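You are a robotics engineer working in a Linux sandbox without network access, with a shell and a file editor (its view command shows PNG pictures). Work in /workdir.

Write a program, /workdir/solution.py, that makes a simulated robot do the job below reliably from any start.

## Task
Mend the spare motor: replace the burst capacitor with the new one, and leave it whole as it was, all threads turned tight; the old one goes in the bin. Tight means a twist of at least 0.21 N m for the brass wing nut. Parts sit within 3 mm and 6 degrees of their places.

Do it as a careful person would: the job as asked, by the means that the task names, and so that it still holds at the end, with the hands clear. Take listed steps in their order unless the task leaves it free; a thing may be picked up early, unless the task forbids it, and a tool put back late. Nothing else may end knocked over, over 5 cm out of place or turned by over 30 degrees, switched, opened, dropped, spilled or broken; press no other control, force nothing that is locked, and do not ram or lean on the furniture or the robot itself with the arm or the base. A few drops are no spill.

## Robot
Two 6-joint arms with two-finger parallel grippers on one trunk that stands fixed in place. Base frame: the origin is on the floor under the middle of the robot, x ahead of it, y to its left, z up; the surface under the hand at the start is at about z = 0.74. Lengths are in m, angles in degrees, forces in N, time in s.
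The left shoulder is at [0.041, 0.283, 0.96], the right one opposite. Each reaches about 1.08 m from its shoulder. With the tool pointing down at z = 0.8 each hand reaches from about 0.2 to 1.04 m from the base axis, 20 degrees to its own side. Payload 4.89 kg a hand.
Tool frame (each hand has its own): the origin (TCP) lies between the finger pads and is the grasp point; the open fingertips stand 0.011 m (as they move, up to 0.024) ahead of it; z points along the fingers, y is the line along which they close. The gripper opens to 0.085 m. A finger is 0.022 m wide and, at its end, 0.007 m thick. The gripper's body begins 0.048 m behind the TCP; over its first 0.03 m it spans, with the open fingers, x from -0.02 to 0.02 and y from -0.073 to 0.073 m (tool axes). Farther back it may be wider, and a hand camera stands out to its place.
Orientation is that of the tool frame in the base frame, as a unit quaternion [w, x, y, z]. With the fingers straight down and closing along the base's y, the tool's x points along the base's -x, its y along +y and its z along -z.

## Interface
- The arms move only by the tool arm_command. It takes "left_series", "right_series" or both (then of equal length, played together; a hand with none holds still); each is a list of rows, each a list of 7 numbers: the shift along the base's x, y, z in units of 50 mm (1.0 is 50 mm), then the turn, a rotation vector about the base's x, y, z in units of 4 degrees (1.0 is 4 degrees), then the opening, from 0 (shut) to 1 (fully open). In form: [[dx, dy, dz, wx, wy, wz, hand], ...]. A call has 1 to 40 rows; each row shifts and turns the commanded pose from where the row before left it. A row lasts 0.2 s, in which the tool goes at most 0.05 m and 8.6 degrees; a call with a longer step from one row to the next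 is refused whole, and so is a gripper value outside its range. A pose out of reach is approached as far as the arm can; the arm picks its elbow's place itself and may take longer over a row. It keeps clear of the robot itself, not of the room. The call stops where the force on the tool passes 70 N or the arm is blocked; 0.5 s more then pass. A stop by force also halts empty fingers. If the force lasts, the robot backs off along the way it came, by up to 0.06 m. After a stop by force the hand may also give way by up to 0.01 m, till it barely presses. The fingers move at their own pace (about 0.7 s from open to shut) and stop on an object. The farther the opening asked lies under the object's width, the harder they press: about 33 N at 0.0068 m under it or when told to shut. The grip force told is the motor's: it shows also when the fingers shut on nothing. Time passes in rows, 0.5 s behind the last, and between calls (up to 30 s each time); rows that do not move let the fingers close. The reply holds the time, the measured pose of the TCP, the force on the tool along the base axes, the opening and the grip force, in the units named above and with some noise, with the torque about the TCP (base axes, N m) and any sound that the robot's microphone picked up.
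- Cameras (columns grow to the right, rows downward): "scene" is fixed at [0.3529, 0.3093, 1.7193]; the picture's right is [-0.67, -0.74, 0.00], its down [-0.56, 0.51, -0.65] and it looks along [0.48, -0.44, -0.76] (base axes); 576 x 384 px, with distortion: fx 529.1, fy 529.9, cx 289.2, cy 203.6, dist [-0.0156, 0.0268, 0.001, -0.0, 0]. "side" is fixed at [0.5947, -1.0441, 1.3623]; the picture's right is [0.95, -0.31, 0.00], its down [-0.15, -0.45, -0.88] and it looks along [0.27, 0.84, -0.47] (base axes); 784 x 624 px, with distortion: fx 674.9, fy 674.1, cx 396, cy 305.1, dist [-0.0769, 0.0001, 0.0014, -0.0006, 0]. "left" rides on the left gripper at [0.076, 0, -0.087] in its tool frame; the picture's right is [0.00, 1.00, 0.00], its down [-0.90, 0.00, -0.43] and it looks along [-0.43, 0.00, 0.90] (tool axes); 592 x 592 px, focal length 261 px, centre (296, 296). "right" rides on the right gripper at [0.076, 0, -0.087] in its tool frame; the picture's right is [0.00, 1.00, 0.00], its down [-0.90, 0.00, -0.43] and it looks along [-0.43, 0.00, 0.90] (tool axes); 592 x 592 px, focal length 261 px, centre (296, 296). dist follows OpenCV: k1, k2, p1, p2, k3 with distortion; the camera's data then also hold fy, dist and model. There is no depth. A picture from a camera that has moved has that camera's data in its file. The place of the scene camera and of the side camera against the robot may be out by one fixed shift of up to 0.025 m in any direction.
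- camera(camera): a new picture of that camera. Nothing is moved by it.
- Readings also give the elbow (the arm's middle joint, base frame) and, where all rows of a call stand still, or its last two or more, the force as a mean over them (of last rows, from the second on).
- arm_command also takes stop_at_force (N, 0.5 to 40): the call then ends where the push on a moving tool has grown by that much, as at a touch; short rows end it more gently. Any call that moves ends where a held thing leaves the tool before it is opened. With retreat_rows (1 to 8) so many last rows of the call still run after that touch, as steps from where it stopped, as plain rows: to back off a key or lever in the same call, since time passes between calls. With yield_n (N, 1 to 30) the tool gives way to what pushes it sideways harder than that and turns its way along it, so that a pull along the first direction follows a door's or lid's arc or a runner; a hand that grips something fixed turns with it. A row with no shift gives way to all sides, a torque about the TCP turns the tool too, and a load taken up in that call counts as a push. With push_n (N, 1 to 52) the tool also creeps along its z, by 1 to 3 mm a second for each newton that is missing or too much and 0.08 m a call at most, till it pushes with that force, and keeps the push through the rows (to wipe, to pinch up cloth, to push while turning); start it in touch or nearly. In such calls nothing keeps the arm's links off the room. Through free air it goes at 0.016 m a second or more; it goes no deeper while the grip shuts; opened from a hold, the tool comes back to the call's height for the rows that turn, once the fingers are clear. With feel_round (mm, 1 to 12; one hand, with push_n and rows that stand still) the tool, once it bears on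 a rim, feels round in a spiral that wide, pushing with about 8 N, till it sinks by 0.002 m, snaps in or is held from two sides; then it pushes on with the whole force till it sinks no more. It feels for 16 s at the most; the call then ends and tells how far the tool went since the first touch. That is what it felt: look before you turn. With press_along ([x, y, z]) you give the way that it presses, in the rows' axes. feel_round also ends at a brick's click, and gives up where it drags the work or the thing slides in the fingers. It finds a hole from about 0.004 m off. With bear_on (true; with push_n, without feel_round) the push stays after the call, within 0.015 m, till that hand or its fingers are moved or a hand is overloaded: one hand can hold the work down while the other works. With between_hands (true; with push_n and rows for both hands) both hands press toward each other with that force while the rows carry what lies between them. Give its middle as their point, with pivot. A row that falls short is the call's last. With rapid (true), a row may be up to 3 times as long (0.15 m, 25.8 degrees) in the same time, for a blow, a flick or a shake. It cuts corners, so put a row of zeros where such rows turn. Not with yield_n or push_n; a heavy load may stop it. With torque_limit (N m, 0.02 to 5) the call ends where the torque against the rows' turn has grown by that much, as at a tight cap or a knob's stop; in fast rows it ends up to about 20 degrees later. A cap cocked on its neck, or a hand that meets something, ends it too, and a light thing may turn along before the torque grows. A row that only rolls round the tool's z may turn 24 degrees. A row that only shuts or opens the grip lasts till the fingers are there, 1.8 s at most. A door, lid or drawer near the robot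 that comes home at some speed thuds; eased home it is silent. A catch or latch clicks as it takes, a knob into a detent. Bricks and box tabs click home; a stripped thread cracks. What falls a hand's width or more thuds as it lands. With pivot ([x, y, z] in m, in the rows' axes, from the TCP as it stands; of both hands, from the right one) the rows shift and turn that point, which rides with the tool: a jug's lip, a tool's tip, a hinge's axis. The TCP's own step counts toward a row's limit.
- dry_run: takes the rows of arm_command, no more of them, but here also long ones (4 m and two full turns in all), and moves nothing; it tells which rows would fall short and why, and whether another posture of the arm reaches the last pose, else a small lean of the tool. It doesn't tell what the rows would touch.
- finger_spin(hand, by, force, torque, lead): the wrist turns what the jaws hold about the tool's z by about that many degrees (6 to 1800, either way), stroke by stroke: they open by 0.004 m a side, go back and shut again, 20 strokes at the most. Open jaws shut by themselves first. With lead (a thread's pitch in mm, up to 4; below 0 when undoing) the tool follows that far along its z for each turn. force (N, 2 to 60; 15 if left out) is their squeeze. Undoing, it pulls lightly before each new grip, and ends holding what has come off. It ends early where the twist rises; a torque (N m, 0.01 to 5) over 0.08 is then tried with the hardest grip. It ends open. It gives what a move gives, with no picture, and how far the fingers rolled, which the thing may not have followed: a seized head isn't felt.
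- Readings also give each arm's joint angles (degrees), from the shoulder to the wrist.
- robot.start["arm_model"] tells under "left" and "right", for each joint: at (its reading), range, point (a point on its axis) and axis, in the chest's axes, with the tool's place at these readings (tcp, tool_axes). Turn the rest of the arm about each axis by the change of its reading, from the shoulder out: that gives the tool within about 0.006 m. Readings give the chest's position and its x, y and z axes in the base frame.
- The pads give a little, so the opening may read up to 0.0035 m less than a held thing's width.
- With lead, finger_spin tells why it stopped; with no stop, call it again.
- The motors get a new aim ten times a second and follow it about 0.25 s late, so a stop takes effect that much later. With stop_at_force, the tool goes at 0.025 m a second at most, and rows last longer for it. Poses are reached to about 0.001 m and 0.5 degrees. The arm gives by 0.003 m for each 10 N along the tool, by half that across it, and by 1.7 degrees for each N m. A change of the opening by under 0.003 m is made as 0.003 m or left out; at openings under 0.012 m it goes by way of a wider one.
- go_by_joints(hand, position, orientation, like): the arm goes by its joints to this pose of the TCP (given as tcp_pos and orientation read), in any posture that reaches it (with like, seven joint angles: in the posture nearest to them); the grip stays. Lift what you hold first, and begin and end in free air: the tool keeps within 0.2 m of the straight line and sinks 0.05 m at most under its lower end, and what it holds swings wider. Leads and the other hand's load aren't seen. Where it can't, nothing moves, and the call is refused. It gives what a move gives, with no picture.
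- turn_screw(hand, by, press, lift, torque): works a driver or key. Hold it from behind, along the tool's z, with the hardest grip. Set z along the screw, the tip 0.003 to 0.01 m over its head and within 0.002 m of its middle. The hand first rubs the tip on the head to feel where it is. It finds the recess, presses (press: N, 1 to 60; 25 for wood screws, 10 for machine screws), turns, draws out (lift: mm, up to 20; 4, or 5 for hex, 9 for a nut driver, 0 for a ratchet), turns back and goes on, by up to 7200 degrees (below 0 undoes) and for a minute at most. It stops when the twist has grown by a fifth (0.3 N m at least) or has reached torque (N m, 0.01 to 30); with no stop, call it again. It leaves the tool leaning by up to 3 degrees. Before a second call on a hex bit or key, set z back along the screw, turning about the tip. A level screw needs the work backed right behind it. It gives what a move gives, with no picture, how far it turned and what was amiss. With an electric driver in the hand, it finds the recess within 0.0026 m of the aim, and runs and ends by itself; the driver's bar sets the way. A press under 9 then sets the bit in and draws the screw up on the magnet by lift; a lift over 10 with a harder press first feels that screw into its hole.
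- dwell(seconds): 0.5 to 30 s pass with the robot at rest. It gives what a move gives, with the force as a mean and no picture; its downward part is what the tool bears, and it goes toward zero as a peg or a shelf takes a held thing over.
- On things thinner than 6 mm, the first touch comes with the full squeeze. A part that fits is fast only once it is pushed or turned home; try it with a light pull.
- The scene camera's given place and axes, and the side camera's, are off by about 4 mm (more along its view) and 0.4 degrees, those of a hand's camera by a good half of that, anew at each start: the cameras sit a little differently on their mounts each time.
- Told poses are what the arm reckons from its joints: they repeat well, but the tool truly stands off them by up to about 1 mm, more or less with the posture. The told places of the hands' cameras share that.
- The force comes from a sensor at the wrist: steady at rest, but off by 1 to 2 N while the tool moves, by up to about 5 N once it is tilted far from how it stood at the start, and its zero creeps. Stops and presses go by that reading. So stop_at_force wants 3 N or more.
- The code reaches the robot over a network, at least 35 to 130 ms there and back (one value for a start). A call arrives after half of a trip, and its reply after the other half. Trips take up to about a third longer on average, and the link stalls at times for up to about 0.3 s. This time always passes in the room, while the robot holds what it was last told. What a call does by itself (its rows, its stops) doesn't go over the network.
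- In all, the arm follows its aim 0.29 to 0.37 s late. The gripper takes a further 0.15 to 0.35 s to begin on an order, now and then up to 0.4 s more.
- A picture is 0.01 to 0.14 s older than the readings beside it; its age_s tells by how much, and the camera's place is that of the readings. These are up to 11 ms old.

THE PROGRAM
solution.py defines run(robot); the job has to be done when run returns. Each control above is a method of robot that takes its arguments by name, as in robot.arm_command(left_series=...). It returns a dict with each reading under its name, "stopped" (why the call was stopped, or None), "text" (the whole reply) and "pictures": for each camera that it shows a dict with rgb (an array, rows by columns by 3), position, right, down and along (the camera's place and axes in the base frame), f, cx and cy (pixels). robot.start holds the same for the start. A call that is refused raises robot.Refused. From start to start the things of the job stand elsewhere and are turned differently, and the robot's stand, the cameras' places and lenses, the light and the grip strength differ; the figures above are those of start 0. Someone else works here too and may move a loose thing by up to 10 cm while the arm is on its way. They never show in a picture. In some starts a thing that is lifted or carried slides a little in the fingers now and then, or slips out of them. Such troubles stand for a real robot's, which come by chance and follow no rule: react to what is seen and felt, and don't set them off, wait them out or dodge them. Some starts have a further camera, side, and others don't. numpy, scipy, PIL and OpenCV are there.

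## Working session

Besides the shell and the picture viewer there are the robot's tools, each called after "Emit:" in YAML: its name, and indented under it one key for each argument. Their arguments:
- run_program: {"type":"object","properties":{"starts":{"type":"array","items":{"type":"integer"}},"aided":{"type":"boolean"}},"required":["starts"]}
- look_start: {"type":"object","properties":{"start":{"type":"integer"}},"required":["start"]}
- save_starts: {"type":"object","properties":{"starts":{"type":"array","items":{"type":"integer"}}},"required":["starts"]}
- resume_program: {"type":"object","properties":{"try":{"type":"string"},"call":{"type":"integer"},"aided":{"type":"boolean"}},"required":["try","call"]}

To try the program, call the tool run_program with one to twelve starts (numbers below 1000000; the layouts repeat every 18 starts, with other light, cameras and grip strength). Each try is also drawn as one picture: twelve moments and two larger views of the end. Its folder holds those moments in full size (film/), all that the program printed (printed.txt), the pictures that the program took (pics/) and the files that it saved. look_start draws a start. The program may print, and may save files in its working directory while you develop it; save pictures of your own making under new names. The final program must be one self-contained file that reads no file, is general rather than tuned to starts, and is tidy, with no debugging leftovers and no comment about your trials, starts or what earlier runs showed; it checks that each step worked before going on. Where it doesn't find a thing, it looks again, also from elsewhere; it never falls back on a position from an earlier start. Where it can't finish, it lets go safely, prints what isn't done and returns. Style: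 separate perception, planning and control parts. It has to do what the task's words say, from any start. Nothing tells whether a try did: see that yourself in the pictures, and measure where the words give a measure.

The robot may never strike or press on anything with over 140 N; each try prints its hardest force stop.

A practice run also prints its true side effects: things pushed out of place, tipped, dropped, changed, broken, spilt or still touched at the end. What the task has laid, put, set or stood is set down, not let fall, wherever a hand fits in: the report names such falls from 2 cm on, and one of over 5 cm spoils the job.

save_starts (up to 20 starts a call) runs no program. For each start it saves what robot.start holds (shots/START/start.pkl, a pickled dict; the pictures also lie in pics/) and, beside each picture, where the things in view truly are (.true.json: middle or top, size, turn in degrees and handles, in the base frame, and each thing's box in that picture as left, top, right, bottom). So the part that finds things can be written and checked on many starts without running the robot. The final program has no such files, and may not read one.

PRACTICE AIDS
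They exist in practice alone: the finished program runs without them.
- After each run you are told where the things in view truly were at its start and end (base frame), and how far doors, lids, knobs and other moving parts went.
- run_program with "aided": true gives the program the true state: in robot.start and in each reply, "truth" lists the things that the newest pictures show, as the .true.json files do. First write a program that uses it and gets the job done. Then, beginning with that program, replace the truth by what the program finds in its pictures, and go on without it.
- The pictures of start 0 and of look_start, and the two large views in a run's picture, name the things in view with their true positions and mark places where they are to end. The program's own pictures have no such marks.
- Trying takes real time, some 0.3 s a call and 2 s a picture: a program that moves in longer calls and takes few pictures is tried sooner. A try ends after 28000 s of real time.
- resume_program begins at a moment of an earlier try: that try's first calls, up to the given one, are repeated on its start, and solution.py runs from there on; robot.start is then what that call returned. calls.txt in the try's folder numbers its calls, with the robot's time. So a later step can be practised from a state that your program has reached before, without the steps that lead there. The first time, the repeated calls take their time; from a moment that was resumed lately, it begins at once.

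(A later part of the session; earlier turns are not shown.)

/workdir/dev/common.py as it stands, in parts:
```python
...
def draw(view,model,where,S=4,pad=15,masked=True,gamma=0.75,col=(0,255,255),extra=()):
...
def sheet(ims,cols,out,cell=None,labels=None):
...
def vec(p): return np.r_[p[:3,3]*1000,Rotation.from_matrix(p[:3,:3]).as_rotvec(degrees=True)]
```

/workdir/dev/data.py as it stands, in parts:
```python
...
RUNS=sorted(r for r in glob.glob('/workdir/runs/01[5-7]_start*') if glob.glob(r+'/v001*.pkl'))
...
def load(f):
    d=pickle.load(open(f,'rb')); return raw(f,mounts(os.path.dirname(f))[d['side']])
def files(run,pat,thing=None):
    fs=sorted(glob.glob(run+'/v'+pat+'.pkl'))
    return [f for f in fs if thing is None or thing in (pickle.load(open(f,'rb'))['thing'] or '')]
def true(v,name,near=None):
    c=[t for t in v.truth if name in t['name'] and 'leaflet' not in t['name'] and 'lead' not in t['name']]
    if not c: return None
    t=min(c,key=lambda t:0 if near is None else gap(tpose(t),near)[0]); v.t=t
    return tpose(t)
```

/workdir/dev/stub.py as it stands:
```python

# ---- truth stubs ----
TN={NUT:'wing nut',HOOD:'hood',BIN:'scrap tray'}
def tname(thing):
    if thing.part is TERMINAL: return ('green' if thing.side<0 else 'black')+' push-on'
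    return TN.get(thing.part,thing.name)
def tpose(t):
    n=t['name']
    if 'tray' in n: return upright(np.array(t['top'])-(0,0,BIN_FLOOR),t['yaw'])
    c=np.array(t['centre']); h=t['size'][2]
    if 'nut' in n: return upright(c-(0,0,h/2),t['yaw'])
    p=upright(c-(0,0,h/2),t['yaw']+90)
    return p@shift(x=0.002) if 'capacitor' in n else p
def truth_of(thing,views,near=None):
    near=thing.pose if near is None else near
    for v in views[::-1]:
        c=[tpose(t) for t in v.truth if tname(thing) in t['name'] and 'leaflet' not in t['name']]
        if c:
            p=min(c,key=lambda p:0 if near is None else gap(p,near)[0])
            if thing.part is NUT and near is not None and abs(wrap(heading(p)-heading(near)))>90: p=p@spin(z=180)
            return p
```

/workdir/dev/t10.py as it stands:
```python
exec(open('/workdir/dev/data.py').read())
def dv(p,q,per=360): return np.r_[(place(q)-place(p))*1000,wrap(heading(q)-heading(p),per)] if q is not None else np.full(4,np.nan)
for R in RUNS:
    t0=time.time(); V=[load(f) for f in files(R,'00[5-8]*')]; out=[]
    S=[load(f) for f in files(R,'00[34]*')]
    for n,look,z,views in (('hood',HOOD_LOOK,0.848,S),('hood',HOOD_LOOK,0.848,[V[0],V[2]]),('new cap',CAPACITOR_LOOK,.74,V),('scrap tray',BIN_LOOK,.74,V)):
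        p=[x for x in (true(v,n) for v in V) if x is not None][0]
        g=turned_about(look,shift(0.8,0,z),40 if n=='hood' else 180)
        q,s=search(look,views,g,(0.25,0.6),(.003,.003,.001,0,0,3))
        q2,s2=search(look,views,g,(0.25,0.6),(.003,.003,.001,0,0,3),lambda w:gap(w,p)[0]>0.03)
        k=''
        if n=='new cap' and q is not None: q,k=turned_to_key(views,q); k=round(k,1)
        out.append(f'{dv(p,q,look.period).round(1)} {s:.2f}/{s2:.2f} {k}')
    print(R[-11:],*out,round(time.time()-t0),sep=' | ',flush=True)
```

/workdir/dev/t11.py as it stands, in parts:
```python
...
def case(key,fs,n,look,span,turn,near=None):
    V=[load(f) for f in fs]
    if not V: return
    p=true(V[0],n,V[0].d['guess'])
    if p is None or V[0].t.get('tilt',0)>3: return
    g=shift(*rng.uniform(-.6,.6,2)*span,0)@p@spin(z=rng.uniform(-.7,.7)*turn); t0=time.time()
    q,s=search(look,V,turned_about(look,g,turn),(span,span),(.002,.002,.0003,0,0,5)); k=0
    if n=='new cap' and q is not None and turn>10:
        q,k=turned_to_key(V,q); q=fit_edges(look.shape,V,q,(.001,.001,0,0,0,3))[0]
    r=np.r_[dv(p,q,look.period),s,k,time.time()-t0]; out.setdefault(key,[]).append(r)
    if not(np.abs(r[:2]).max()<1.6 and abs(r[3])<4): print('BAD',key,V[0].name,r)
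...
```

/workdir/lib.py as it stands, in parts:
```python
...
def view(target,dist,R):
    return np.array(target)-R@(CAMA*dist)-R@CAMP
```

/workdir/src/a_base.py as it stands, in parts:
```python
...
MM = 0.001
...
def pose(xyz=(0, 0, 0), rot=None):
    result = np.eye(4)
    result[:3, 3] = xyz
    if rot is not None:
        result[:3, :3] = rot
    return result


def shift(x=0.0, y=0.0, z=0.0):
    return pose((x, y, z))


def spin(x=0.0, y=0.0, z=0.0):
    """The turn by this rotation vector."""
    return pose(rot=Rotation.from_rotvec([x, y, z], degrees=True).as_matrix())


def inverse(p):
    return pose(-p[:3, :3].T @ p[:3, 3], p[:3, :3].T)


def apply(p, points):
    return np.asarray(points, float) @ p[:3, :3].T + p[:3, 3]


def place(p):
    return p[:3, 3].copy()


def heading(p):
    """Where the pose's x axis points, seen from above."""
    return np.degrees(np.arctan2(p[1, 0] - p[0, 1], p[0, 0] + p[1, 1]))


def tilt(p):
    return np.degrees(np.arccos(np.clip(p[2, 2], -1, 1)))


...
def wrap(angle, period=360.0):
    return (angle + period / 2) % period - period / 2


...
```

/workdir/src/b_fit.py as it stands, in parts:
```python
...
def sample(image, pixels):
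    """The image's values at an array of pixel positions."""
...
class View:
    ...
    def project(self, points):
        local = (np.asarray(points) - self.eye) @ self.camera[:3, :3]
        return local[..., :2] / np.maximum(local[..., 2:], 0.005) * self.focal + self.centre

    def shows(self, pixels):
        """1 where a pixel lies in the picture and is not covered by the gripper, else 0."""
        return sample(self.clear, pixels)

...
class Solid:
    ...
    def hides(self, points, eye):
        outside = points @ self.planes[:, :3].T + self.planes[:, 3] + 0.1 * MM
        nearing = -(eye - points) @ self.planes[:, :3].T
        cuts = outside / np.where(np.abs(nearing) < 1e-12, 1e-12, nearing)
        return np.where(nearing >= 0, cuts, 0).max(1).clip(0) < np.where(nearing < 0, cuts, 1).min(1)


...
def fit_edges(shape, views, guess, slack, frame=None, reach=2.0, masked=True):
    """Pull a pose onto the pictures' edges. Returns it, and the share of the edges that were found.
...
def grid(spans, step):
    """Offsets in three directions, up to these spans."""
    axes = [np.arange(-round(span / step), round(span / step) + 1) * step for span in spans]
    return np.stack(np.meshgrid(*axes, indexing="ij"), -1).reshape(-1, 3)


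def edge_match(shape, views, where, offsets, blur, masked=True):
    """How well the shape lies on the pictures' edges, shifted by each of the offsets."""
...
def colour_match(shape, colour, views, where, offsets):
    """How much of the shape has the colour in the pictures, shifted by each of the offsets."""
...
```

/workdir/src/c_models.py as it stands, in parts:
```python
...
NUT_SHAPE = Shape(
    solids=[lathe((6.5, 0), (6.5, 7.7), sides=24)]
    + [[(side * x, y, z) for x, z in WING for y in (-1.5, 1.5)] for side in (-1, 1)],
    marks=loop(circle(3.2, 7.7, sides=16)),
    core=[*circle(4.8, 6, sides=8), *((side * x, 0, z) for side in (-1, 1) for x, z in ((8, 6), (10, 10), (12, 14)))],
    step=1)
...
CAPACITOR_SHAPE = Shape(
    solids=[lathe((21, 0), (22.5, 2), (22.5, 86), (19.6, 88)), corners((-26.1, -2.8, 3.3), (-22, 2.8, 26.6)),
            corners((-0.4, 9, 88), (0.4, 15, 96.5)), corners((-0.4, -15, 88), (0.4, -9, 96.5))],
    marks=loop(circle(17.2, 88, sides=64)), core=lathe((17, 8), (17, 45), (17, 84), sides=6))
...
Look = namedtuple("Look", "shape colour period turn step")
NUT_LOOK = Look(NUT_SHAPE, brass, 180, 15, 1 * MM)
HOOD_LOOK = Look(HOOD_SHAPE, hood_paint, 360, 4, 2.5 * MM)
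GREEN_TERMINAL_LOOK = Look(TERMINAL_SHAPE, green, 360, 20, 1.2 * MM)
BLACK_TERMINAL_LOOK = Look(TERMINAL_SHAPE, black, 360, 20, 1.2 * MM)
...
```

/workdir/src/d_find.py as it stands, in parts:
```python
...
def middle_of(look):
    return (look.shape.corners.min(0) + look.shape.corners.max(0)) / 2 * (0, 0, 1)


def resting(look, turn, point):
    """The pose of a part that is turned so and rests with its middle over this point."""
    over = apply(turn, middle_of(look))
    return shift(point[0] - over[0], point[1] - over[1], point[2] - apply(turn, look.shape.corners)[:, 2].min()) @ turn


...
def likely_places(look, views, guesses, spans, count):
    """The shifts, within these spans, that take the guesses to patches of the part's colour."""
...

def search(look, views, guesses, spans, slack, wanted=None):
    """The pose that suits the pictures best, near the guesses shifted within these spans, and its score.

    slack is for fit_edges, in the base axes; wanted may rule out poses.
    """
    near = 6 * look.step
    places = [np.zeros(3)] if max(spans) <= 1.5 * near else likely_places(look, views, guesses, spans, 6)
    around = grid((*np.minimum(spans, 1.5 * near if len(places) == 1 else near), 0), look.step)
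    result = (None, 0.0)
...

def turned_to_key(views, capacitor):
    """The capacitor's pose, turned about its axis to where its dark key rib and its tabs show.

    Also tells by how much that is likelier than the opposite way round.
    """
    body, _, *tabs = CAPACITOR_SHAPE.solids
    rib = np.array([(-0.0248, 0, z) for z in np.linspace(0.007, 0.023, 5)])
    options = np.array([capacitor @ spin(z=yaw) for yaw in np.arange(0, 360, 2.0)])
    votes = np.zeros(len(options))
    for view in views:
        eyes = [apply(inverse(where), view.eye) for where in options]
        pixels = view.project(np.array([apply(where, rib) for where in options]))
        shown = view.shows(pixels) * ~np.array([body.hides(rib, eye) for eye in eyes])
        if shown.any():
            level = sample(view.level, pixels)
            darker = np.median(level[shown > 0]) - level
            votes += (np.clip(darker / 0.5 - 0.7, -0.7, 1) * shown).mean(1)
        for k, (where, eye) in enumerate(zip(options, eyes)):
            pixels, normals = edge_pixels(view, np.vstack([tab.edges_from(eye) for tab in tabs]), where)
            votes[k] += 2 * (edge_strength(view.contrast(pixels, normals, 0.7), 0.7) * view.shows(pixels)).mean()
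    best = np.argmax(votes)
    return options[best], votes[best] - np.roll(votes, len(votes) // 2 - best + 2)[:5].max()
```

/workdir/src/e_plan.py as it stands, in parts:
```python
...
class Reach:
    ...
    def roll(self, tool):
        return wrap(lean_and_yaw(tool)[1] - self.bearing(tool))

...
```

View /workdir/v/a.png

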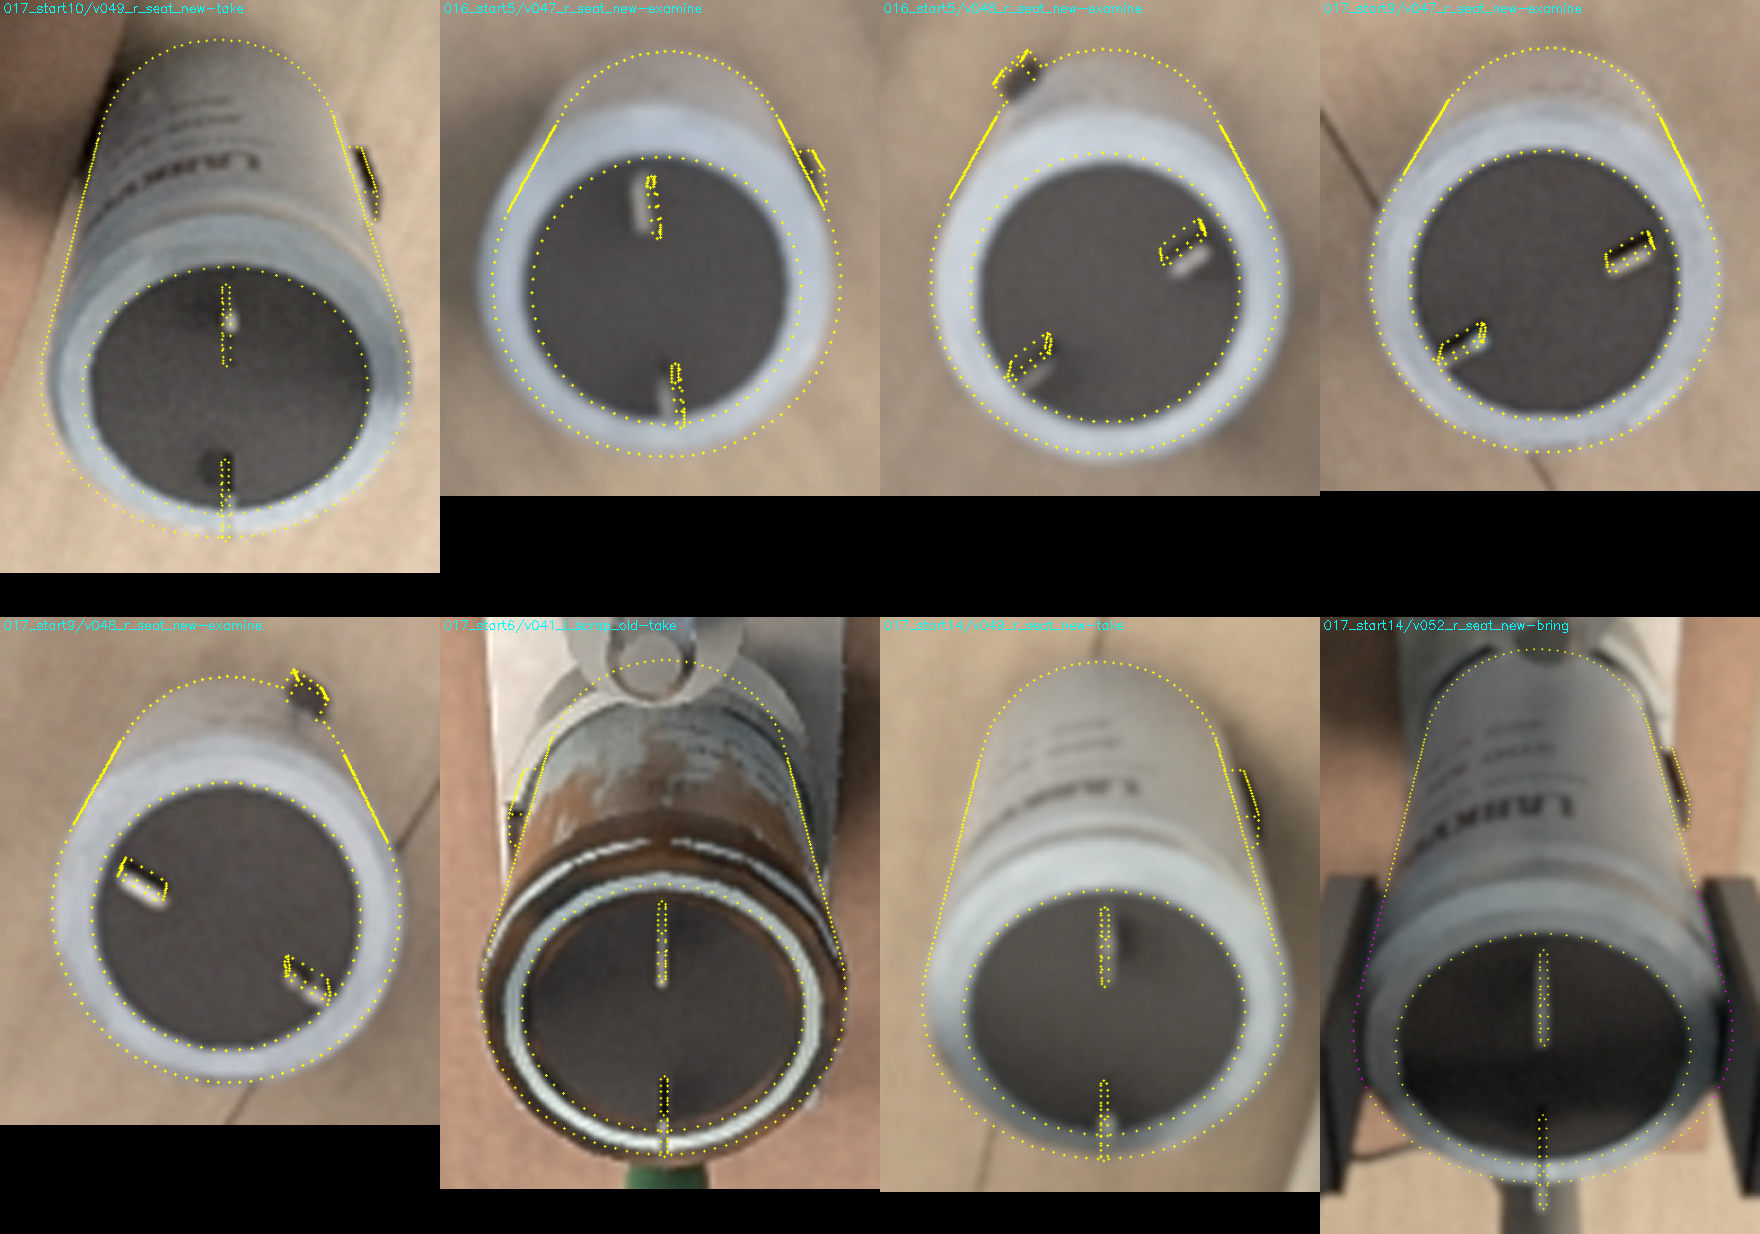

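```bash
cd /workdir && grep -H TROUBLE runs/01[5-7]*/log.txt | grep -v 'it lies' | cut -c1-200; grep -n -B8 -A22 'TROUBLE the burst' runs/017_start1/log.txt | cut -c1-230 | head -60; python - <<'E'
exec(open('/workdir/dev/data.py').read())
for R in RUNS:
    o=[]
    for n,th in (('green push','right'),('black push','left')):
        for f in files(R,'*unplug-let_go',th)+files(R,'*_plug-examine',th)[:1]:
            d=pickle.load(open(f,'rb')); t=[t for t in d['truth'] if n in t['name']]
            if t: t=t[0]; o.append(f"{(apply(inverse(d['unit']),t['centre'])*1000).round()} y{t['yaw']+90:.0f} t{t['tilt']} z{t['foot_top_z']}")
    print(R[-11:],*o[1::2],sep=' | ')
E
```

```text
runs/015_start15/log.txt:  TROUBLE the jaws missed the wing nut
runs/016_start17/log.txt:  TROUBLE the left wing nut slipped out of the fingers
runs/016_start2/log.txt:  TROUBLE the left wing nut slipped out of the fingers
runs/016_start8/log.txt:  TROUBLE the right wing nut slipped out of the fingers
runs/017_start1/log.txt:  TROUBLE the burst capacitor slid in the fingers
runs/017_start1/log.txt:  TROUBLE the burst capacitor slipped out of the fingers
222-456 l scrap_old>take p=[854.2 -98.6 867.9] e=[-0.2 -0.7  0.2] yaw=-75.3 lean=[-15.5  -4. ] F=[-0.3, -0.2, 0.7] Mz=0.0 w=62.3 g=0.1  
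223-458 l scrap_old>take p=[854.  -98.8 847.9] e=[-0.4 -0.9  0.2] yaw=-75.3 lean=[-15.5  -4. ] F=[-0.1, 0.0, 0.4] Mz=0.0 w=62.3 g=0.0  
224-460 l scrap_old>take>settle p=[854.7 -97.9 848. ] e=[ 0.3 -0.   0.3] yaw=-74.7 lean=[-15.4  -4.2] F=[-0.3, -0.2, 0.6] Mz=0.01 w=62.3 g=0.0  
225-462 l scrap_old>take>set_jaws p=[854.3 -98.3 847.4] e=[-0.1 -0.4 -0.3] yaw=-74.7 lean=[-15.4  -4.2] F=[-0.4, 0.1, 0.8] Mz=0.01 w=44.8 g=38.7  
226-  LOOK 042_l_scrap_old-take burst capacitor [([0.853, -0.1, 0.813], -90.0, 0)]
227-465 l scrap_old>lift>follow p=[854.7 -97.8 882.8] e=[0.3 0.1 0.1] yaw=-74.7 lean=[-15.4  -4.2] F=[0.1, 0.0, -1.3] Mz=-0.02 w=44.8 g=38.2  
228-  LOOK 043_l_scrap_old-lift burst capacitor [([0.854, -0.1, 0.849], -90.0, 0)]
229-468 l scrap_old>bring>travel>follow p=[730.3 -81.  909.3] e=[0. 0. 0.] yaw=-74.8 lean=[-15.6  -4.3] F=[-0.3, -0.8, 0.0] Mz=0.01 w=18.1 g=1.4  stopped in row 9 (left hand): the held thing left the tool; the commanded pose is no
230:  TROUBLE the burst capacitor slid in the fingers
231-  LOOK 044_l_recover burst capacitor [([0.759, -0.1, 0.789], -84.0, 0)]
232-470 l recover>travel>follow p=[734.4 -83.4 849.9] e=[ 0.1 -0.1  1.5] yaw=-74.7 lean=[-15.5  -4.4] F=[-0.4, -0.5, 3.2] Mz=0.01 w=0.0 g=27.9  
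233:  TROUBLE the burst capacitor slipped out of the fingers
234-  LOOK 045_l_recover None []
235-472 l recover>set_jaws p=[734.2 -83.3 848.7] e=[-0.2  0.1 -1.2] yaw=-74.7 lean=[-15.5  -4.4] F=[-0.2, -0.4, 0.8] Mz=0.02 w=40.1 g=0.1  
236-474 l recover p=[734.5 -83.5 888.4] e=[ 0.1 -0.1 -1.5] yaw=-74.7 lean=[-15.5  -4.4] F=[-0.3, -0.1, 0.1] Mz=-0.02 w=40.1 g=0.1  
237-  LOOK 046_l_recover None []
238-480 l scrap_old>examine>travel>follow p=[850.2 215.1 887.9] e=[-0.4  0.   0.1] yaw=59.8 lean=[-0.2  0. ] F=[-0.7, -0.3, 0.2] Mz=0.0 w=85.1 g=0.0  
239-  LOOK 047_l_scrap_old-examine bin [([0.835, 0.188, 0.744], -117.0, None)]
240-485 l scrap_old>examine>travel>follow p=[850.5 161.  888.1] e=[-0.1  0.1  0.3] yaw=-59.8 lean=[0.2 0.1] F=[-0.1, 0.1, 0.3] Mz=0.0 w=85.1 g=0.0  
241-  LOOK 048_l_scrap_old-examine bin [([0.835, 0.188, 0.744], -117.0, None)]
242-490 l scrap_old>examine>nearest_hand>use>withdraw>travel>follow p=[ 499.2  330.1 1120. ] e=[-0.7  0.   0.1] yaw=-0.1 lean=[-0.1  0. ] F=[0.1, -0.3, 0.3] Mz=-0.01 w=85.1 g=0.1  
243-494 r scrap_old>examine>travel>follow p=[750.6 -57.9 953. ] e=[-0.1  0.1 -0.3] yaw=60.1 lean=[-0.2  0. ] F=[0.0, 0.3, 0.2] Mz=0.0 w=85.1 g=0.1  
244-  LOOK 049_r_scrap_old-examine burst capacitor [([0.779, -0.094, 0.789], -85.0, 0)]
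245-499 r scrap_old>examine>travel>follow p=[ 750.5 -112.6  953.3] e=[-0.2 -0.5  0. ] yaw=-60.2 lean=[0.3 0.1] F=[0.0, 0.7, 0.5] Mz=0.0 w=85.1 g=0.0  
246-  LOOK 050_r_scrap_old-examine burst capacitor [([0.779, -0.094, 0.789], -85.0, 0)]
247-503 r scrap_old>take>use>withdraw>travel>follow p=[ 498.7 -330.1 1119.8] e=[-1.2 -0.2 -0.1] yaw=-0.0 lean=[0.1 0.1] F=[-0.1, 0.8, -0.2] Mz=-0.01 w=85.1 g=0.1  
248-510 l scrap_old>take>travel>follow p=[780.5 -93.7 869.1] e=[-0.5  0.1  0.1] yaw=-85.1 lean=[-0.   0.2] F=[-0.1, -0.3, 0.9] Mz=0.01 w=61.9 g=0.2  
249-  LOOK 051_l_scrap_old-take burst capacitor [([0.779, -0.094, 0.789], -85.0, 0)]
250-511 l scrap_old>take p=[780.3 -93.7 844.9] e=[-0.7  0.1  0.9] yaw=-85.1 lean=[-0.   0.2] F=[-0.9, -0.2, 0.8] Mz=0.01 w=61.9 g=0.1  
251-514 l scrap_old>take p=[780.8 -93.7 824.2] e=[-0.2  0.1  0.2] yaw=-85.1 lean=[-0.   0.2] F=[-0.3, 0.0, 0.9] Mz=0.02 w=61.9 g=0.0  
252-516 l scrap_old>take>set_jaws p=[780.7 -93.8 824.4] e=[-0.3  0.   0.4] yaw=-85.1 lean=[-0.   0.2] F=[-0.5, -0.3, 0.7] Mz=0.01 w=44.8 g=38.7  
253-  LOOK 052_l_scrap_old-take burst capacitor [([0.779, -0.094, 0.789], -85.0, 1)]
254-519 l scrap_old>lift>follow p=[780.6 -93.6 859.8] e=[-0.4  0.2  0.8] yaw=-85.1 lean=[-0.   0.2] F=[-0.3, 0.0, -1.3] Mz=-0.01 w=44.8 g=38.3  
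255-  LOOK 053_l_scrap_old-lift burst capacitor [([0.779, -0.094, 0.824], -85.0, 1)]
015_start15 | [  11. -131.   34.] y15 t28 z[0.76, 0.788] | [ 11. 130.  34.] y-15 t26 z[0.76, 0.788]
/016_start0 | [   9. -132.   34.] y15 t28 z[0.76, 0.788] | [-16. 131.  34.] y-20 t31 z[0.76, 0.787]
016_start11 | [  12. -132.   34.] y14 t25 z[0.76, 0.788] | [  8. 131.  34.] y-15 t27 z[0.76, 0.788]
016_start17 | [  10. -132.   34.] y15 t25 z[0.76, 0.788] | [ 10. 131.  34.] y-15 t28 z[0.76, 0.788]
/016_start2
/016_start5 | [  13. -129.   34.] y13 t28 z[0.76, 0.788] | [  7. 131.  34.] y-16 t26 z[0.76, 0.788]
/016_start8 | [  10. -132.   34.] y15 t28 z[0.76, 0.788] | [ 11. 130.  34.] y-14 t24 z[0.76, 0.788]
/017_start1 | [  11. -131.   34.] y14 t27 z[0.76, 0.788]
017_start10 | [   8. -131.   34.] y15 t28 z[0.76, 0.788]
017_start12 | [  11. -130.   34.] y14 t26 z[0.76, 0.788]
017_start13 | [  10. -132.   34.] y14 t28 z[0.76, 0.788]
017_start14 | [  10. -132.   34.] y14 t27 z[0.76, 0.788]
017_start17 | [  10. -132.   34.] y15 t28 z[0.76, 0.788]
/017_start2 | [  11. -131.   34.] y14 t27 z[0.76, 0.788]
/017_start3 | [  10. -132.   34.] y15 t24 z[0.76, 0.788] | [ 10. 132.  34.] y-15 t28 z[0.76, 0.788]
/017_start6 | [   9. -132.   34.] y15 t26 z[0.76, 0.788]
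/017_start7 | [  10. -132.   34.] y14 t27 z[0.76, 0.788]
/017_start8 | [   8. -132.   34.] y15 t28 z[0.76, 0.788]
/017_start9 | [   9. -132.   34.] y15 t29 z[0.76, 0.788]
```

```bash
cd /workdir && python - <<'E'
s=open('src/d_find.py').read()
a=s.index('def search('); b=s.index('def turned_to_key')
s=s[:a]+'''def search(look, views, guesses, offsets, slack, axes=None):
    """The pose that suits the pictures best, from among the guesses and these shifts of them, and its score.

    slack is for fit_edges, about the part's middle and in the base axes, or else in those given.
    """
    shape, core = look.shape, apply(guesses[0], look.shape.core) + offsets.mean(0)
    views = [view for view in views if view.shows(view.project(core)).mean() > 0.3]
    if not views:
        return None, 0.0
    pixels_per_step = max(look.step * view.focal / np.linalg.norm(view.eye - core.mean(0)) for view in views)
    blur = 1.2 if pixels_per_step < 2.4 else 2.0
    colours = np.array([colour_match(shape, look.colour, views, where, offsets) for where in guesses])
    ranked = []
    for k in np.argsort(-colours.max(1))[:120]:
        likely = colours[k] >= 0.7 * colours.max()
        if likely.any():
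            scores = edge_match(shape, views, guesses[k], offsets[likely], blur) * colours[k][likely]
            ranked.append((scores.max(), k, shift(*offsets[likely][np.argmax(scores)]) @ guesses[k]))
    results = []
    for _, _, start in sorted(ranked, reverse=True)[:5]:
        where, share = fit_edges(shape, views, start, slack, pose(apply(start, middle_of(look)), axes), 1.5 * blur)
        results.append((where, share * colour_match(shape, look.colour, views, where, np.zeros((1, 3)))[0]))
    return max(results, key=lambda result: result[1])


def search_level(look, views, guesses, spans, slack, wanted=lambda where: True):
    """As search, for guesses that may be shifted sideways within these spans; wanted may rule out poses."""
    near = 8 * look.step
    places = likely_places(look, views, guesses, spans, 6) if max(spans) > near else []
    around = grid((*np.minimum(spans, near), 0), look.step)
    results = [search(look, views, guesses, around + offset, slack) for offset in places or [np.zeros(3)]]
    return max([(None, 0.0)] + [result for result in results if result[1] and wanted(result[0])], key=lambda result: result[1])


'''+s[b:]
s=s.replace('''        shown = view.shows(pixels) * ~np.array([body.hides(rib, eye) for eye in eyes])
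        if shown.any():
            level = sample(view.level, pixels)
            darker = np.median(level[shown > 0]) - level
            votes += (np.clip(darker / 0.5 - 0.7, -0.7, 1) * shown).mean(1)
''','''        facing = np.array([-(eye[0] + 0.0225) / np.hypot(eye[0] + 0.0225, eye[1]) for eye in eyes])
        level = sample(view.level, pixels)
        darker = np.minimum(np.roll(level, 9, 0), np.roll(level, -9, 0)) - level
        votes += np.clip(2 * facing, 0, 1) * (np.clip(darker / 0.25 - 0.7, -0.7, 2) * view.shows(pixels)).mean(1)
''').replace("body, _, *tabs = CAPACITOR_SHAPE.solids","tabs = CAPACITOR_SHAPE.solids[2:]")
open('src/d_find.py','w').write(s)
s=open('src/c_models.py').read()
s=s.replace("Look(NUT_SHAPE, brass, 180, 15,","Look(NUT_SHAPE, brass, 180, 6,")
open('src/c_models.py','w').write(s)
E
sed -i 's/q,s=search(/q,s=search_level(/' dev/t11.py dev/t10.py; sed -i 's/q2,s2=search(/q2,s2=search_level(/' dev/t10.py
cat > dev/t13.py <<'E'
exec(open('/workdir/dev/data.py').read())
def first(R,step,thing=None,fn='take'): return [f for f in files(R,f'*{step}-{fn}',thing) if pickle.load(open(f,'rb'))['grip'] is None]
out={};ims=[]
for R in RUNS:
  for th,n,look in (('right','green push',GREEN_TERMINAL_LOOK),('left','black push',BLACK_TERMINAL_LOOK)):
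    for key,fs in (('let_go',first(R,'unplug',th,'let_go')),('examine',first(R,'_plug',th,'examine')[:2]),('hover',first(R,'_plug',th)[:1])):
        if not fs: continue
        V=[load(f) for f in fs]; p=true(V[0],n); t=V[0].t; g=V[0].d['guess']; t0=time.time()
        c=place(g)*[1,1,0]+[0.002,-0.003,0.76]
        G=[resting(look,spin(z=heading(g)+y)@spin(a,b,0),c) for y in (0,-20,20) for a in (0,-15,15,-30,30) for b in range(-90,46,15)]
        q,s=search_level(look,V,G,(.008,.008) if key=='hover' else (.03,.03),(.002,.002,.0007,10,10,10))
        if q is None: print('none',V[0].name); continue
        e=(apply(q,(0,0,.013))-t['centre'])*1000; 
        r=np.r_[e,tilt(q)-t['tilt'],np.degrees(np.arcsin(q[2,1])),np.degrees(np.arctan2(-q[0,1],q[1,1]))-t['yaw']-90,apply(q,look.shape.corners)[:,2].min()*1000-760,s,time.time()-t0]; out.setdefault(key+th,[]).append(r)
        if np.abs(e).max()>1.5 or abs(r[3])>6 or abs(r[5])>8: print('BAD',V[0].name,r); ims.append(draw(V[0],look.shape,q,7))
for k,r in out.items():
    r=np.array(r); print(f'{k:13s}',len(r),'mean',np.nanmean(r,0),'sd',np.nanstd(r[:,:7],0),'min s',r[:,7].min().round(2))
if ims: sheet(ims[:12],4,'a',(400,400))
E
python dev/t11.py > /tmp/o1 & python dev/t13.py; wait; cat /tmp/o1
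```

```text
BAD 015_start15/v031_r_unplug-let_go [  1.82  -0.24   0.85  17.31  21.04 -42.94   0.53   0.5    0.79]
BAD 016_start0/v031_r_unplug-let_go [  2.12   0.33  -0.22  21.4   21.04 -43.21  -0.13   0.44   0.79]
BAD 016_start0/v058_r_plug-take [-4.74  1.87  0.95  2.88 28.64 -4.25  0.12  0.53  0.17]
BAD 016_start0/v036_r_unplug-let_go [-0.36 -0.42 -1.56  0.91  1.04 -1.4  -1.39  0.53  0.82]
BAD 016_start0/v065_r_plug-take [  5.7    0.53  -0.06  -3.1  -27.32  30.49  -0.63   0.53   0.17]
BAD 016_start11/v031_r_unplug-let_go [ 0.45  0.28 -0.42 -2.99 -3.74 14.9  -0.72  0.46  0.72]
BAD 016_start11/v056_r_plug-examine [-0.99  0.6  -0.63 -7.11 -1.33  1.96 -0.7   0.49  1.27]
BAD 016_start11/v058_r_plug-take [ 0.23  0.54 -0.34 -3.08 -2.29 14.19 -0.53  0.45  0.16]
BAD 016_start11/v036_l_unplug-let_go [ -0.52  -0.05  -0.53  -7.41   1.52 -10.09  -0.63   0.47   0.84]
BAD 016_start11/v065_l_plug-take [-0.29  0.19 -0.66 -5.84  0.56 -9.96 -0.68  0.51  0.17]
BAD 016_start17/v031_r_unplug-let_go [ 0.16 -0.64 -0.83 -0.83 -3.78  8.19 -1.14  0.51  0.74]
BAD 016_start17/v056_r_plug-examine [-0.99 -0.37 -0.76 -6.04  4.02 -4.34 -1.07  0.5   1.27]
BAD 016_start17/v036_l_unplug-let_go [  1.     0.44   1.07  15.36 -21.16  45.74   0.37   0.51   0.79]
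BAD 016_start5/v031_r_unplug-let_go [  2.64  -1.77   0.82  13.92  26.5  -27.14   0.07   0.39   0.74]
BAD 016_start5/v058_r_plug-take [ -2.84   1.83   1.2    9.51  25.86 -44.87   0.23   0.44   0.17]
BAD 016_start5/v036_l_unplug-let_go [ -5.67  -3.71  -0.01   4.47 -30.52  -2.73  -0.6    0.53   0.83]
BAD 016_start8/v031_r_unplug-let_go [ -0.35   0.04   0.87   6.13  26.3  -30.39  -0.18   0.4    0.77]
BAD 016_start8/v058_r_plug-take [-0.73  0.67  0.67 -8.23  8.   23.99  0.07  0.38  0.16]
BAD 016_start8/v036_l_unplug-let_go [  1.32   1.11   0.77  22.15 -27.19  31.32   0.31   0.46   0.86]
BAD 016_start8/v065_l_plug-take [ -5.85  -2.41   0.8   12.27 -36.02   1.23   0.63   0.5    0.17]
BAD 017_start1/v031_r_unplug-let_go [-6.54  3.1   0.18  2.89 30.34  2.72 -0.32  0.47  0.77]
BAD 017_start1/v036_r_unplug-let_go [ -4.56  -2.53   1.12   2.66 -26.98   6.06   0.23   0.51   0.75]
BAD 017_start10/v031_r_unplug-let_go [ -4.69   1.27   0.73  17.73  29.22 -31.6    0.12   0.42   0.69]
BAD 017_start10/v036_l_unplug-let_go [ -5.05  -2.6    0.     5.15 -29.74   7.2   -0.47   0.53   0.83]
BAD 017_start12/v031_r_unplug-let_go [-5.12  2.48  1.1   5.23 28.02 -4.17  0.18  0.48  0.71]
BAD 017_start13/v031_r_unplug-let_go [  1.72  -0.61   0.94  16.99  20.9  -43.7    0.6    0.41   0.78]
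BAD 017_start13/v056_r_plug-examine [-0.83 -0.47 -0.55 -6.79  4.43 -2.4  -0.91  0.47  1.33]
BAD 017_start14/v031_r_unplug-let_go [ -0.81  -0.79   0.37 -10.38  17.62 -35.98   0.26   0.41   0.71]
BAD 017_start14/v036_r_unplug-let_go [  0.43   1.6    0.48  -8.63 -18.26  39.     0.18   0.56   0.83]
BAD 017_start17/v031_r_unplug-let_go [-0.37  0.02 -1.04 -2.07 -4.43  8.8  -1.35  0.5   0.79]
BAD 017_start2/v043_l_unplug-let_go [  0.53   0.97   0.5   -7.84 -18.    39.99   0.18   0.58   0.78]
BAD 017_start3/v056_r_plug-examine [-1.25 -0.49 -0.9  -6.59 -1.43  1.89 -0.96  0.46  1.28]
BAD 017_start3/v058_r_plug-take [-0.15  0.12 -0.94 -2.42 -3.68  8.64 -1.24  0.47  0.16]
BAD 017_start3/v036_r_unplug-let_go [ -0.71   0.47  -0.09  -6.03 -17.86  27.16  -0.68   0.51   0.86]
BAD 017_start6/v031_r_unplug-let_go [-1.58  0.32 -1.01  0.82  0.07  1.57 -0.94  0.44  0.71]
BAD 017_start7/v031_r_unplug-let_go [  1.59  -0.34   1.05  19.14  20.65 -43.57   0.83   0.45   0.76]
BAD 017_start7/v036_r_unplug-let_go [  3.43   2.23  -0.08   1.34 -26.76 -14.18  -0.66   0.57   0.82]
BAD 017_start8/v031_r_unplug-let_go [  2.38  -0.79   1.01  13.2   21.41 -42.48   0.42   0.44   0.73]
BAD 017_start8/v056_r_plug-examine [ 0.15 -1.22 -1.09 -6.62 -0.16  1.34 -1.07  0.44  1.26]
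BAD 017_start8/v036_l_unplug-let_go [  0.6    1.21   0.12  -9.73 -18.13  37.97  -0.2    0.5    0.8 ]
BAD 017_start9/v031_r_unplug-let_go [-6.68  3.51  0.09  1.21 29.99  2.63 -0.29  0.42  0.81]
BAD 017_start9/v036_l_unplug-let_go [ -4.98  -2.88   1.12   4.2  -29.46  -2.35   0.36   0.51   0.78]
let_goright   18 mean [ -0.74   0.36   0.13   6.56  15.5  -16.57  -0.24   0.45   0.75] sd [ 2.95  1.36  0.82  9.22 13.11 22.07  0.66] min s 0.39
examineright  18 mean [-0.58 -0.26 -0.82 -4.57  0.4   0.15 -0.89  0.48  1.31] sd [0.57 0.46 0.34 1.75 1.71 1.57 0.34] min s 0.42
hoverright    7 mean [-1.31  0.68 -0.04 -1.19  7.6   1.54 -0.49  0.47  0.16] sd [ 1.67  0.8   0.88  5.33 12.95 20.54  0.58] min s 0.38
let_goleft    18 mean [ -0.86  -0.43  -0.18   0.26 -13.76   9.67  -0.56   0.53   0.8 ] sd [ 2.44  1.63  0.9   8.02 13.44 20.11  0.71] min s 0.46
examineleft   7 mean [-0.25  0.26 -0.61 -3.54  0.33  0.56 -0.61  0.58  1.28] sd [0.39 0.42 0.43 1.02 0.51 0.55 0.42] min s 0.52
hoverleft     6 mean [-0.12 -0.44 -0.62 -0.92 -8.67  0.3  -0.89  0.51  0.17] sd [ 3.35  0.95  0.77  6.01 16.49 13.93  0.79] min s 0.48
BAD new hover 015_start15/v049_r_seat_new-take [ -0.3    0.6    0.32 179.58   0.74   0.     0.09]
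BAD nut examine 016_start0/v085_l_fit_nut-examine [ nan  nan  nan  nan 0.   0.   0.01]
BAD new hover 016_start0/v049_r_seat_new-take [  0.05  -0.12   0.19 179.71   0.66   0.     0.09]
BAD new seated 016_start17/v054_l_seat_new-examine [-0.05  0.1  -0.01  4.24  0.62  0.56  0.17]
BAD green tab 016_start17/v027_r_unplug-take [-0.16 -1.67 -0.1   1.39  0.66  0.    0.04]
BAD nut table 016_start2/v016_r_remove_nut-let_go [ 1.83 -0.48 -0.    0.29  0.59  0.    0.1 ]
BAD new examine 016_start5/v047_r_seat_new-examine [ 0.99 -0.96 -0.58 -4.39  0.55  1.97  0.18]
BAD new seated 016_start5/v054_l_seat_new-examine [  0.15   0.3   -0.13 179.62   0.65   0.02   0.17]
BAD new hover 016_start5/v049_r_seat_new-take [   0.99   -0.92    0.29 -177.13    0.47    0.      0.09]
BAD new seated 016_start8/v054_r_seat_new-examine [  1.03  -0.75  -0.06 175.21   0.58   0.04   0.17]
BAD new seated 017_start1/v064_r_seat_new-examine [  0.09  -0.86  -0.14 176.85   0.6    0.01   0.17]
BAD new hover 017_start1/v059_r_seat_new-take [   0.28   -0.14   -0.   -176.9     0.57    0.      0.09]
BAD black tab 017_start1/v032_r_unplug-take [ 0.19 -5.77 -0.05 -2.97  0.48  0.    0.04]
BAD black tab 017_start10/v032_l_unplug-take [-0.06 -5.79 -0.04 -3.05  0.51  0.    0.05]
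BAD new seated 017_start12/v054_r_seat_new-examine [  0.13  -0.15   0.82 179.17   0.68   0.     0.17]
BAD new hover 017_start13/v049_r_seat_new-take [  -0.15   -0.7     0.15 -179.11    0.62    0.      0.09]
BAD new seated 017_start14/v054_r_seat_new-examine [  0.01  -0.29  -0.43 176.57   0.46   0.07   0.17]
BAD black tab 017_start14/v032_r_unplug-take [ 0.3  -4.88 -0.01 -4.47  0.42  0.    0.04]
BAD black tab 017_start2/v039_l_unplug-take [-0.58 -5.08 -0.08 -4.71  0.53  0.    0.04]
BAD new hover 017_start6/v049_r_seat_new-take [ -0.7   -0.24  -0.04 179.93   0.56   0.     0.09]
BAD old hover 017_start6/v041_l_scrap_old-take [-0.38  3.09 -0.07 -0.57  0.3   0.    0.05]
BAD new seated 017_start7/v054_r_seat_new-examine [ -0.04   0.35   0.01 176.79   0.6    0.     0.17]
BAD new seated 017_start9/v054_r_seat_new-examine [  0.3   -0.38   0.35 177.41   0.56   0.01   0.18]
BAD new hover 017_start9/v049_r_seat_new-take [ -0.12   0.11  -0.08 179.24   0.49   0.     0.09]
nut stud     38 mean [ 0.16 -0.3   0.03 -0.13  0.69  0.    0.09] sd [0.31 0.46 0.04 0.43] min s,k [0.59 0.  ]
nut table    49 mean [ 0.17 -0.06 -0.01  0.09  0.64  0.    0.09] sd [0.57 0.37 0.06 0.5 ] min s,k [0.46 0.  ]
nut examine  11 mean [ 0.11 -0.14 -0.2  -0.1   0.63  0.    0.34] sd [0.39 0.31 0.32 0.37] min s,k [0. 0.]
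hood         24 mean [ 0.34 -0.26  0.2   0.02  0.75  0.    0.12] sd [0.41 0.4  0.35 0.16] min s,k [0.63 0.  ]
new examine  18 mean [ 0.14 -0.25 -0.25 -0.31  0.55  1.53  0.18] sd [0.4  0.49 0.29 1.64] min s,k [0.42 0.29]
new seated   18 mean [ 0.28 -0.27 -0.02 68.97  0.62  0.18  0.17] sd [ 0.49  0.48  0.36 86.5 ] min s,k [0.46 0.  ]
new hover    18 mean [ 0.06 -0.14  0.18 10.26  0.53  0.1   0.09] sd [  0.45   0.68   0.21 111.04] min s,k [0.33 0.  ]
old hover    19 mean [-0.06 -0.09 -0.06 -0.34  0.36  0.    0.05] sd [0.29 0.86 0.21 0.76] min s,k [0.26 0.  ]
green tab    18 mean [ 0.15 -0.47 -0.01 -0.71  0.62  0.    0.04] sd [0.39 0.55 0.04 1.19] min s,k [0.48 0.  ]
black tab    18 mean [ 0.26 -1.64 -0.09 -2.12  0.51  0.    0.04] sd [0.37 2.02 0.05 1.7 ] min s,k [0.42 0.  ]
```

```bash
cd /workdir && cat > dev/t14.py <<'E'
exec(open('/workdir/dev/data.py').read())
rng=np.random.default_rng(2); out={}; ims=[];L=[]
K={'wing nut':('nut',NUT_LOOK),'hood':('hood',HOOD_LOOK),'right term':('green push',GREEN_TERMINAL_LOOK),'left term':('black push',BLACK_TERMINAL_LOOK),'burst':('burst',CAPACITOR_LOOK),'new cap':('new cap',CAPACITOR_LOOK)}
for R in RUNS:
  for f in files(R,'*'):
    d=pickle.load(open(f,'rb'))
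    if d['grip'] is None or d['names'][-1] not in('bring','remove_nut','lift'): continue
    if d['names'][-1]=='lift' and 'term' not in d['thing']: continue
    key=[k for k in K if k in d['thing']][0]; n,look=K[key]; v=load(f); g=v.tool@d['grip']; p=true(v,n,g)
    if p is None or v.t['tilt']>2: continue
    if n=='nut' and abs(wrap(heading(p)-heading(g)))>90: p=p@spin(z=180)
    e=rng.uniform(-1,1,3)*[.002,0,0]; pv=pose(apply(v.tool,(0,0,.012)),v.tool[:3,:3]); g=shift(*v.tool[:3,:3]@e)@p@spin(z=rng.uniform(-3,3)*(look is not GREEN_TERMINAL_LOOK and look is not BLACK_TERMINAL_LOOK)); t0=time.time()
    G=[pv@spin(y=a)@inverse(pv)@g for a in (0,)]
    q,s=search(look,[v],G,grid((.003,0,0),.0005)@v.tool[:3,:3].T,(.001,.0002,.0002,.2,1,0.3 if 'term' in key else 3),v.tool[:3,:3])
    if q is None: print('none',v.name); continue
    r=np.r_[(place(inverse(v.tool)@q)-place(inverse(v.tool)@p))*1000,vec(inverse(p)@q)[3:],s,time.time()-t0]; out.setdefault((key,d['names'][-1],d['names'][0] if 'term' in key else ''),[]).append(r)
    if abs(r[0])>1.5 or np.abs(r[3:6]).max()>4: ims.append(draw(v,look.shape,q,5)); L.append(v.name[4:20]+str(r[[0,3,4,5,6]].round(1)))
for k,r in sorted(out.items()):
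    r=np.array(r); print(k,len(r),'mean',np.nanmean(r,0)[:7].round(1),'sd',np.nanstd(r[:,:6],0).round(1),'min s',r[:,6].min().round(2))
print(len(ims))
if ims: sheet(ims[::len(ims)//18+1],6,'a',(310,400),L[::len(ims)//18+1])
E
python dev/t14.py
```

```text
('burst', 'bring', '') 36 mean [ 0.  -0.1 -0.1  0.   0.1  0.1  0.4] sd [0.4 0.4 0.3 0.3 0.2 0.4] min s 0.24
('hood', 'bring', '') 22 mean [-0.6 -0.1 -0.3 -0.  -0.3  0.   0.7] sd [0.4 0.4 0.3 0.2 0.4 0.2] min s 0.65
('left term', 'bring', 'plug') 6 mean [-0.5 -0.   0.  -0.  -0.   0.   0.4] sd [1.  0.1 0.1 0.8 0.  0. ] min s 0.29
('left term', 'bring', 'unplug') 18 mean [-0.6  0.   0.  -1.5 -0.  -0.   0.6] sd [0.5 0.  0.  0.5 0.  0. ] min s 0.38
('left term', 'lift', 'plug') 6 mean [-0.4  0.   0.1 -1.5 -0.  -0.   0.6] sd [0.3 0.1 0.  0.3 0.  0. ] min s 0.47
('left term', 'lift', 'unplug') 18 mean [-0.6  0.   0.1 -1.3 -0.  -0.   0.5] sd [0.7 0.  0.  0.6 0.  0. ] min s 0.28
('new cap', 'bring', '') 19 mean [ 0.3  0.1 -0.1 -0.  -0.   0.1  0.7] sd [0.6 0.5 0.3 0.3 0.2 0.5] min s 0.55
('right term', 'bring', 'plug') 7 mean [-0.   0.   0.   0.5 -0.  -0.   0.5] sd [0.2 0.1 0.  0.5 0.  0. ] min s 0.42
('right term', 'bring', 'unplug') 17 mean [-0.4  0.   0.   0.5  0.  -0.   0.5] sd [0.5 0.1 0.  0.7 0.  0. ] min s 0.3
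('right term', 'lift', 'plug') 7 mean [-0.3  0.   0.   0.7 -0.  -0.   0.5] sd [0.3 0.1 0.  0.6 0.  0. ] min s 0.43
('right term', 'lift', 'unplug') 18 mean [ 0.2 -0.   0.  -0.1 -0.   0.   0.4] sd [0.6 0.1 0.  0.6 0.  0. ] min s 0.27
('wing nut', 'bring', '') 46 mean [-0.3 -0.1 -0.   0.   0.1 -0.1  0.6] sd [0.8 0.4 0.  0.  0.4 0.5] min s 0.35
('wing nut', 'remove_nut', '') 38 mean [ 0.  -0.   0.  -0.   0.3 -0.2  0.7] sd [0.5 0.3 0.  0.  0.3 0.5] min s 0.51
5
```

View /workdir/v/a.png

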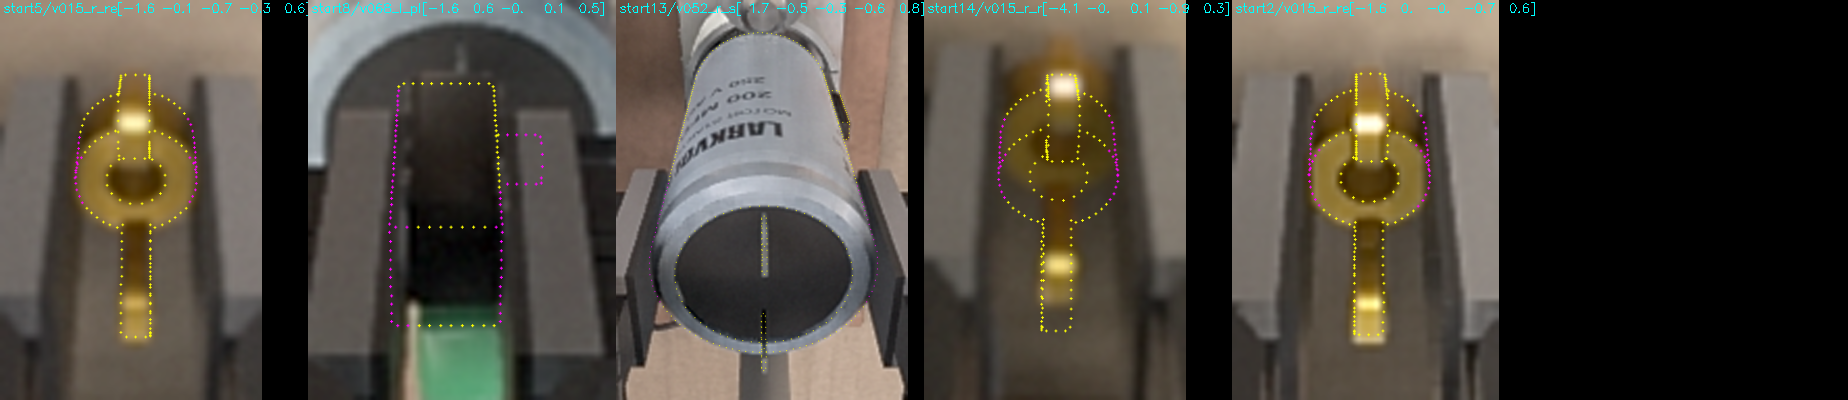

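```bash
cd /workdir && cat >> src/d_find.py <<'E'


class FreeTable:
    """A map of the bare table top around the unit."""

    CELL = 5 * MM

    def __init__(self, views, unit):
        self.corner = unit @ shift(-0.35, -0.6)
        cells = np.stack(np.meshgrid(np.arange(100), np.arange(240), [0], indexing="ij"), -1)[:, :, 0]
        points = apply(self.corner, cells * self.CELL)
        before_board = (slice(44, 58), slice(40, 200))
        wood, steps, seen = (np.zeros(cells.shape[:2]) for _ in range(3))
        for view in views:
            pixels = view.project(points)
            shown = view.shows(pixels) > 0.9
            if shown[before_board].mean() < 0.2:
                continue
            tone = np.dstack([cv2.medianBlur(sample(image, pixels), 3) for image in (view.red, view.blue, view.level)])
            off = tone - np.median(tone[before_board][shown[before_board]], axis=0)
            wood += shown & (np.abs(off) < (0.06, 0.07, 0.7)).all(-1)
            both = shown & np.roll(shown, 2, 0)
            steps += both * np.abs(tone - np.roll(tone, 2, 0)).clip(0, (0.03, 0.03, 0.2)) @ (2, 2, 1) if False else 0
            steps += both * (np.abs(tone - np.roll(tone, 2, 0)).clip(0, (0.03, 0.03, 0.2)) @ (2, 2, 1))
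            seen += both
        self.wood, self.steps = wood, steps / np.maximum(seen, 1)
E
sed -i '/if False else 0/d' src/d_find.py
cat > dev/t15.py <<'E'
exec(open('/workdir/dev/data.py').read())
ims=[]
for R in RUNS[::2]:
    V=[load(f) for f in files(R,'00[5-8]*')]; F=FreeTable(V,V[0].d['unit'])
    ims+=[cv2.resize(cv2.cvtColor(np.clip(x,0,255).astype(np.uint8),cv2.COLOR_GRAY2BGR),None,fx=1.8,fy=1.8,interpolation=cv2.INTER_NEAREST) for x in (F.wood*63,F.steps*800)]
sheet(ims,4,'a')
E
python dev/t15.py
```

```text
(no output)
```

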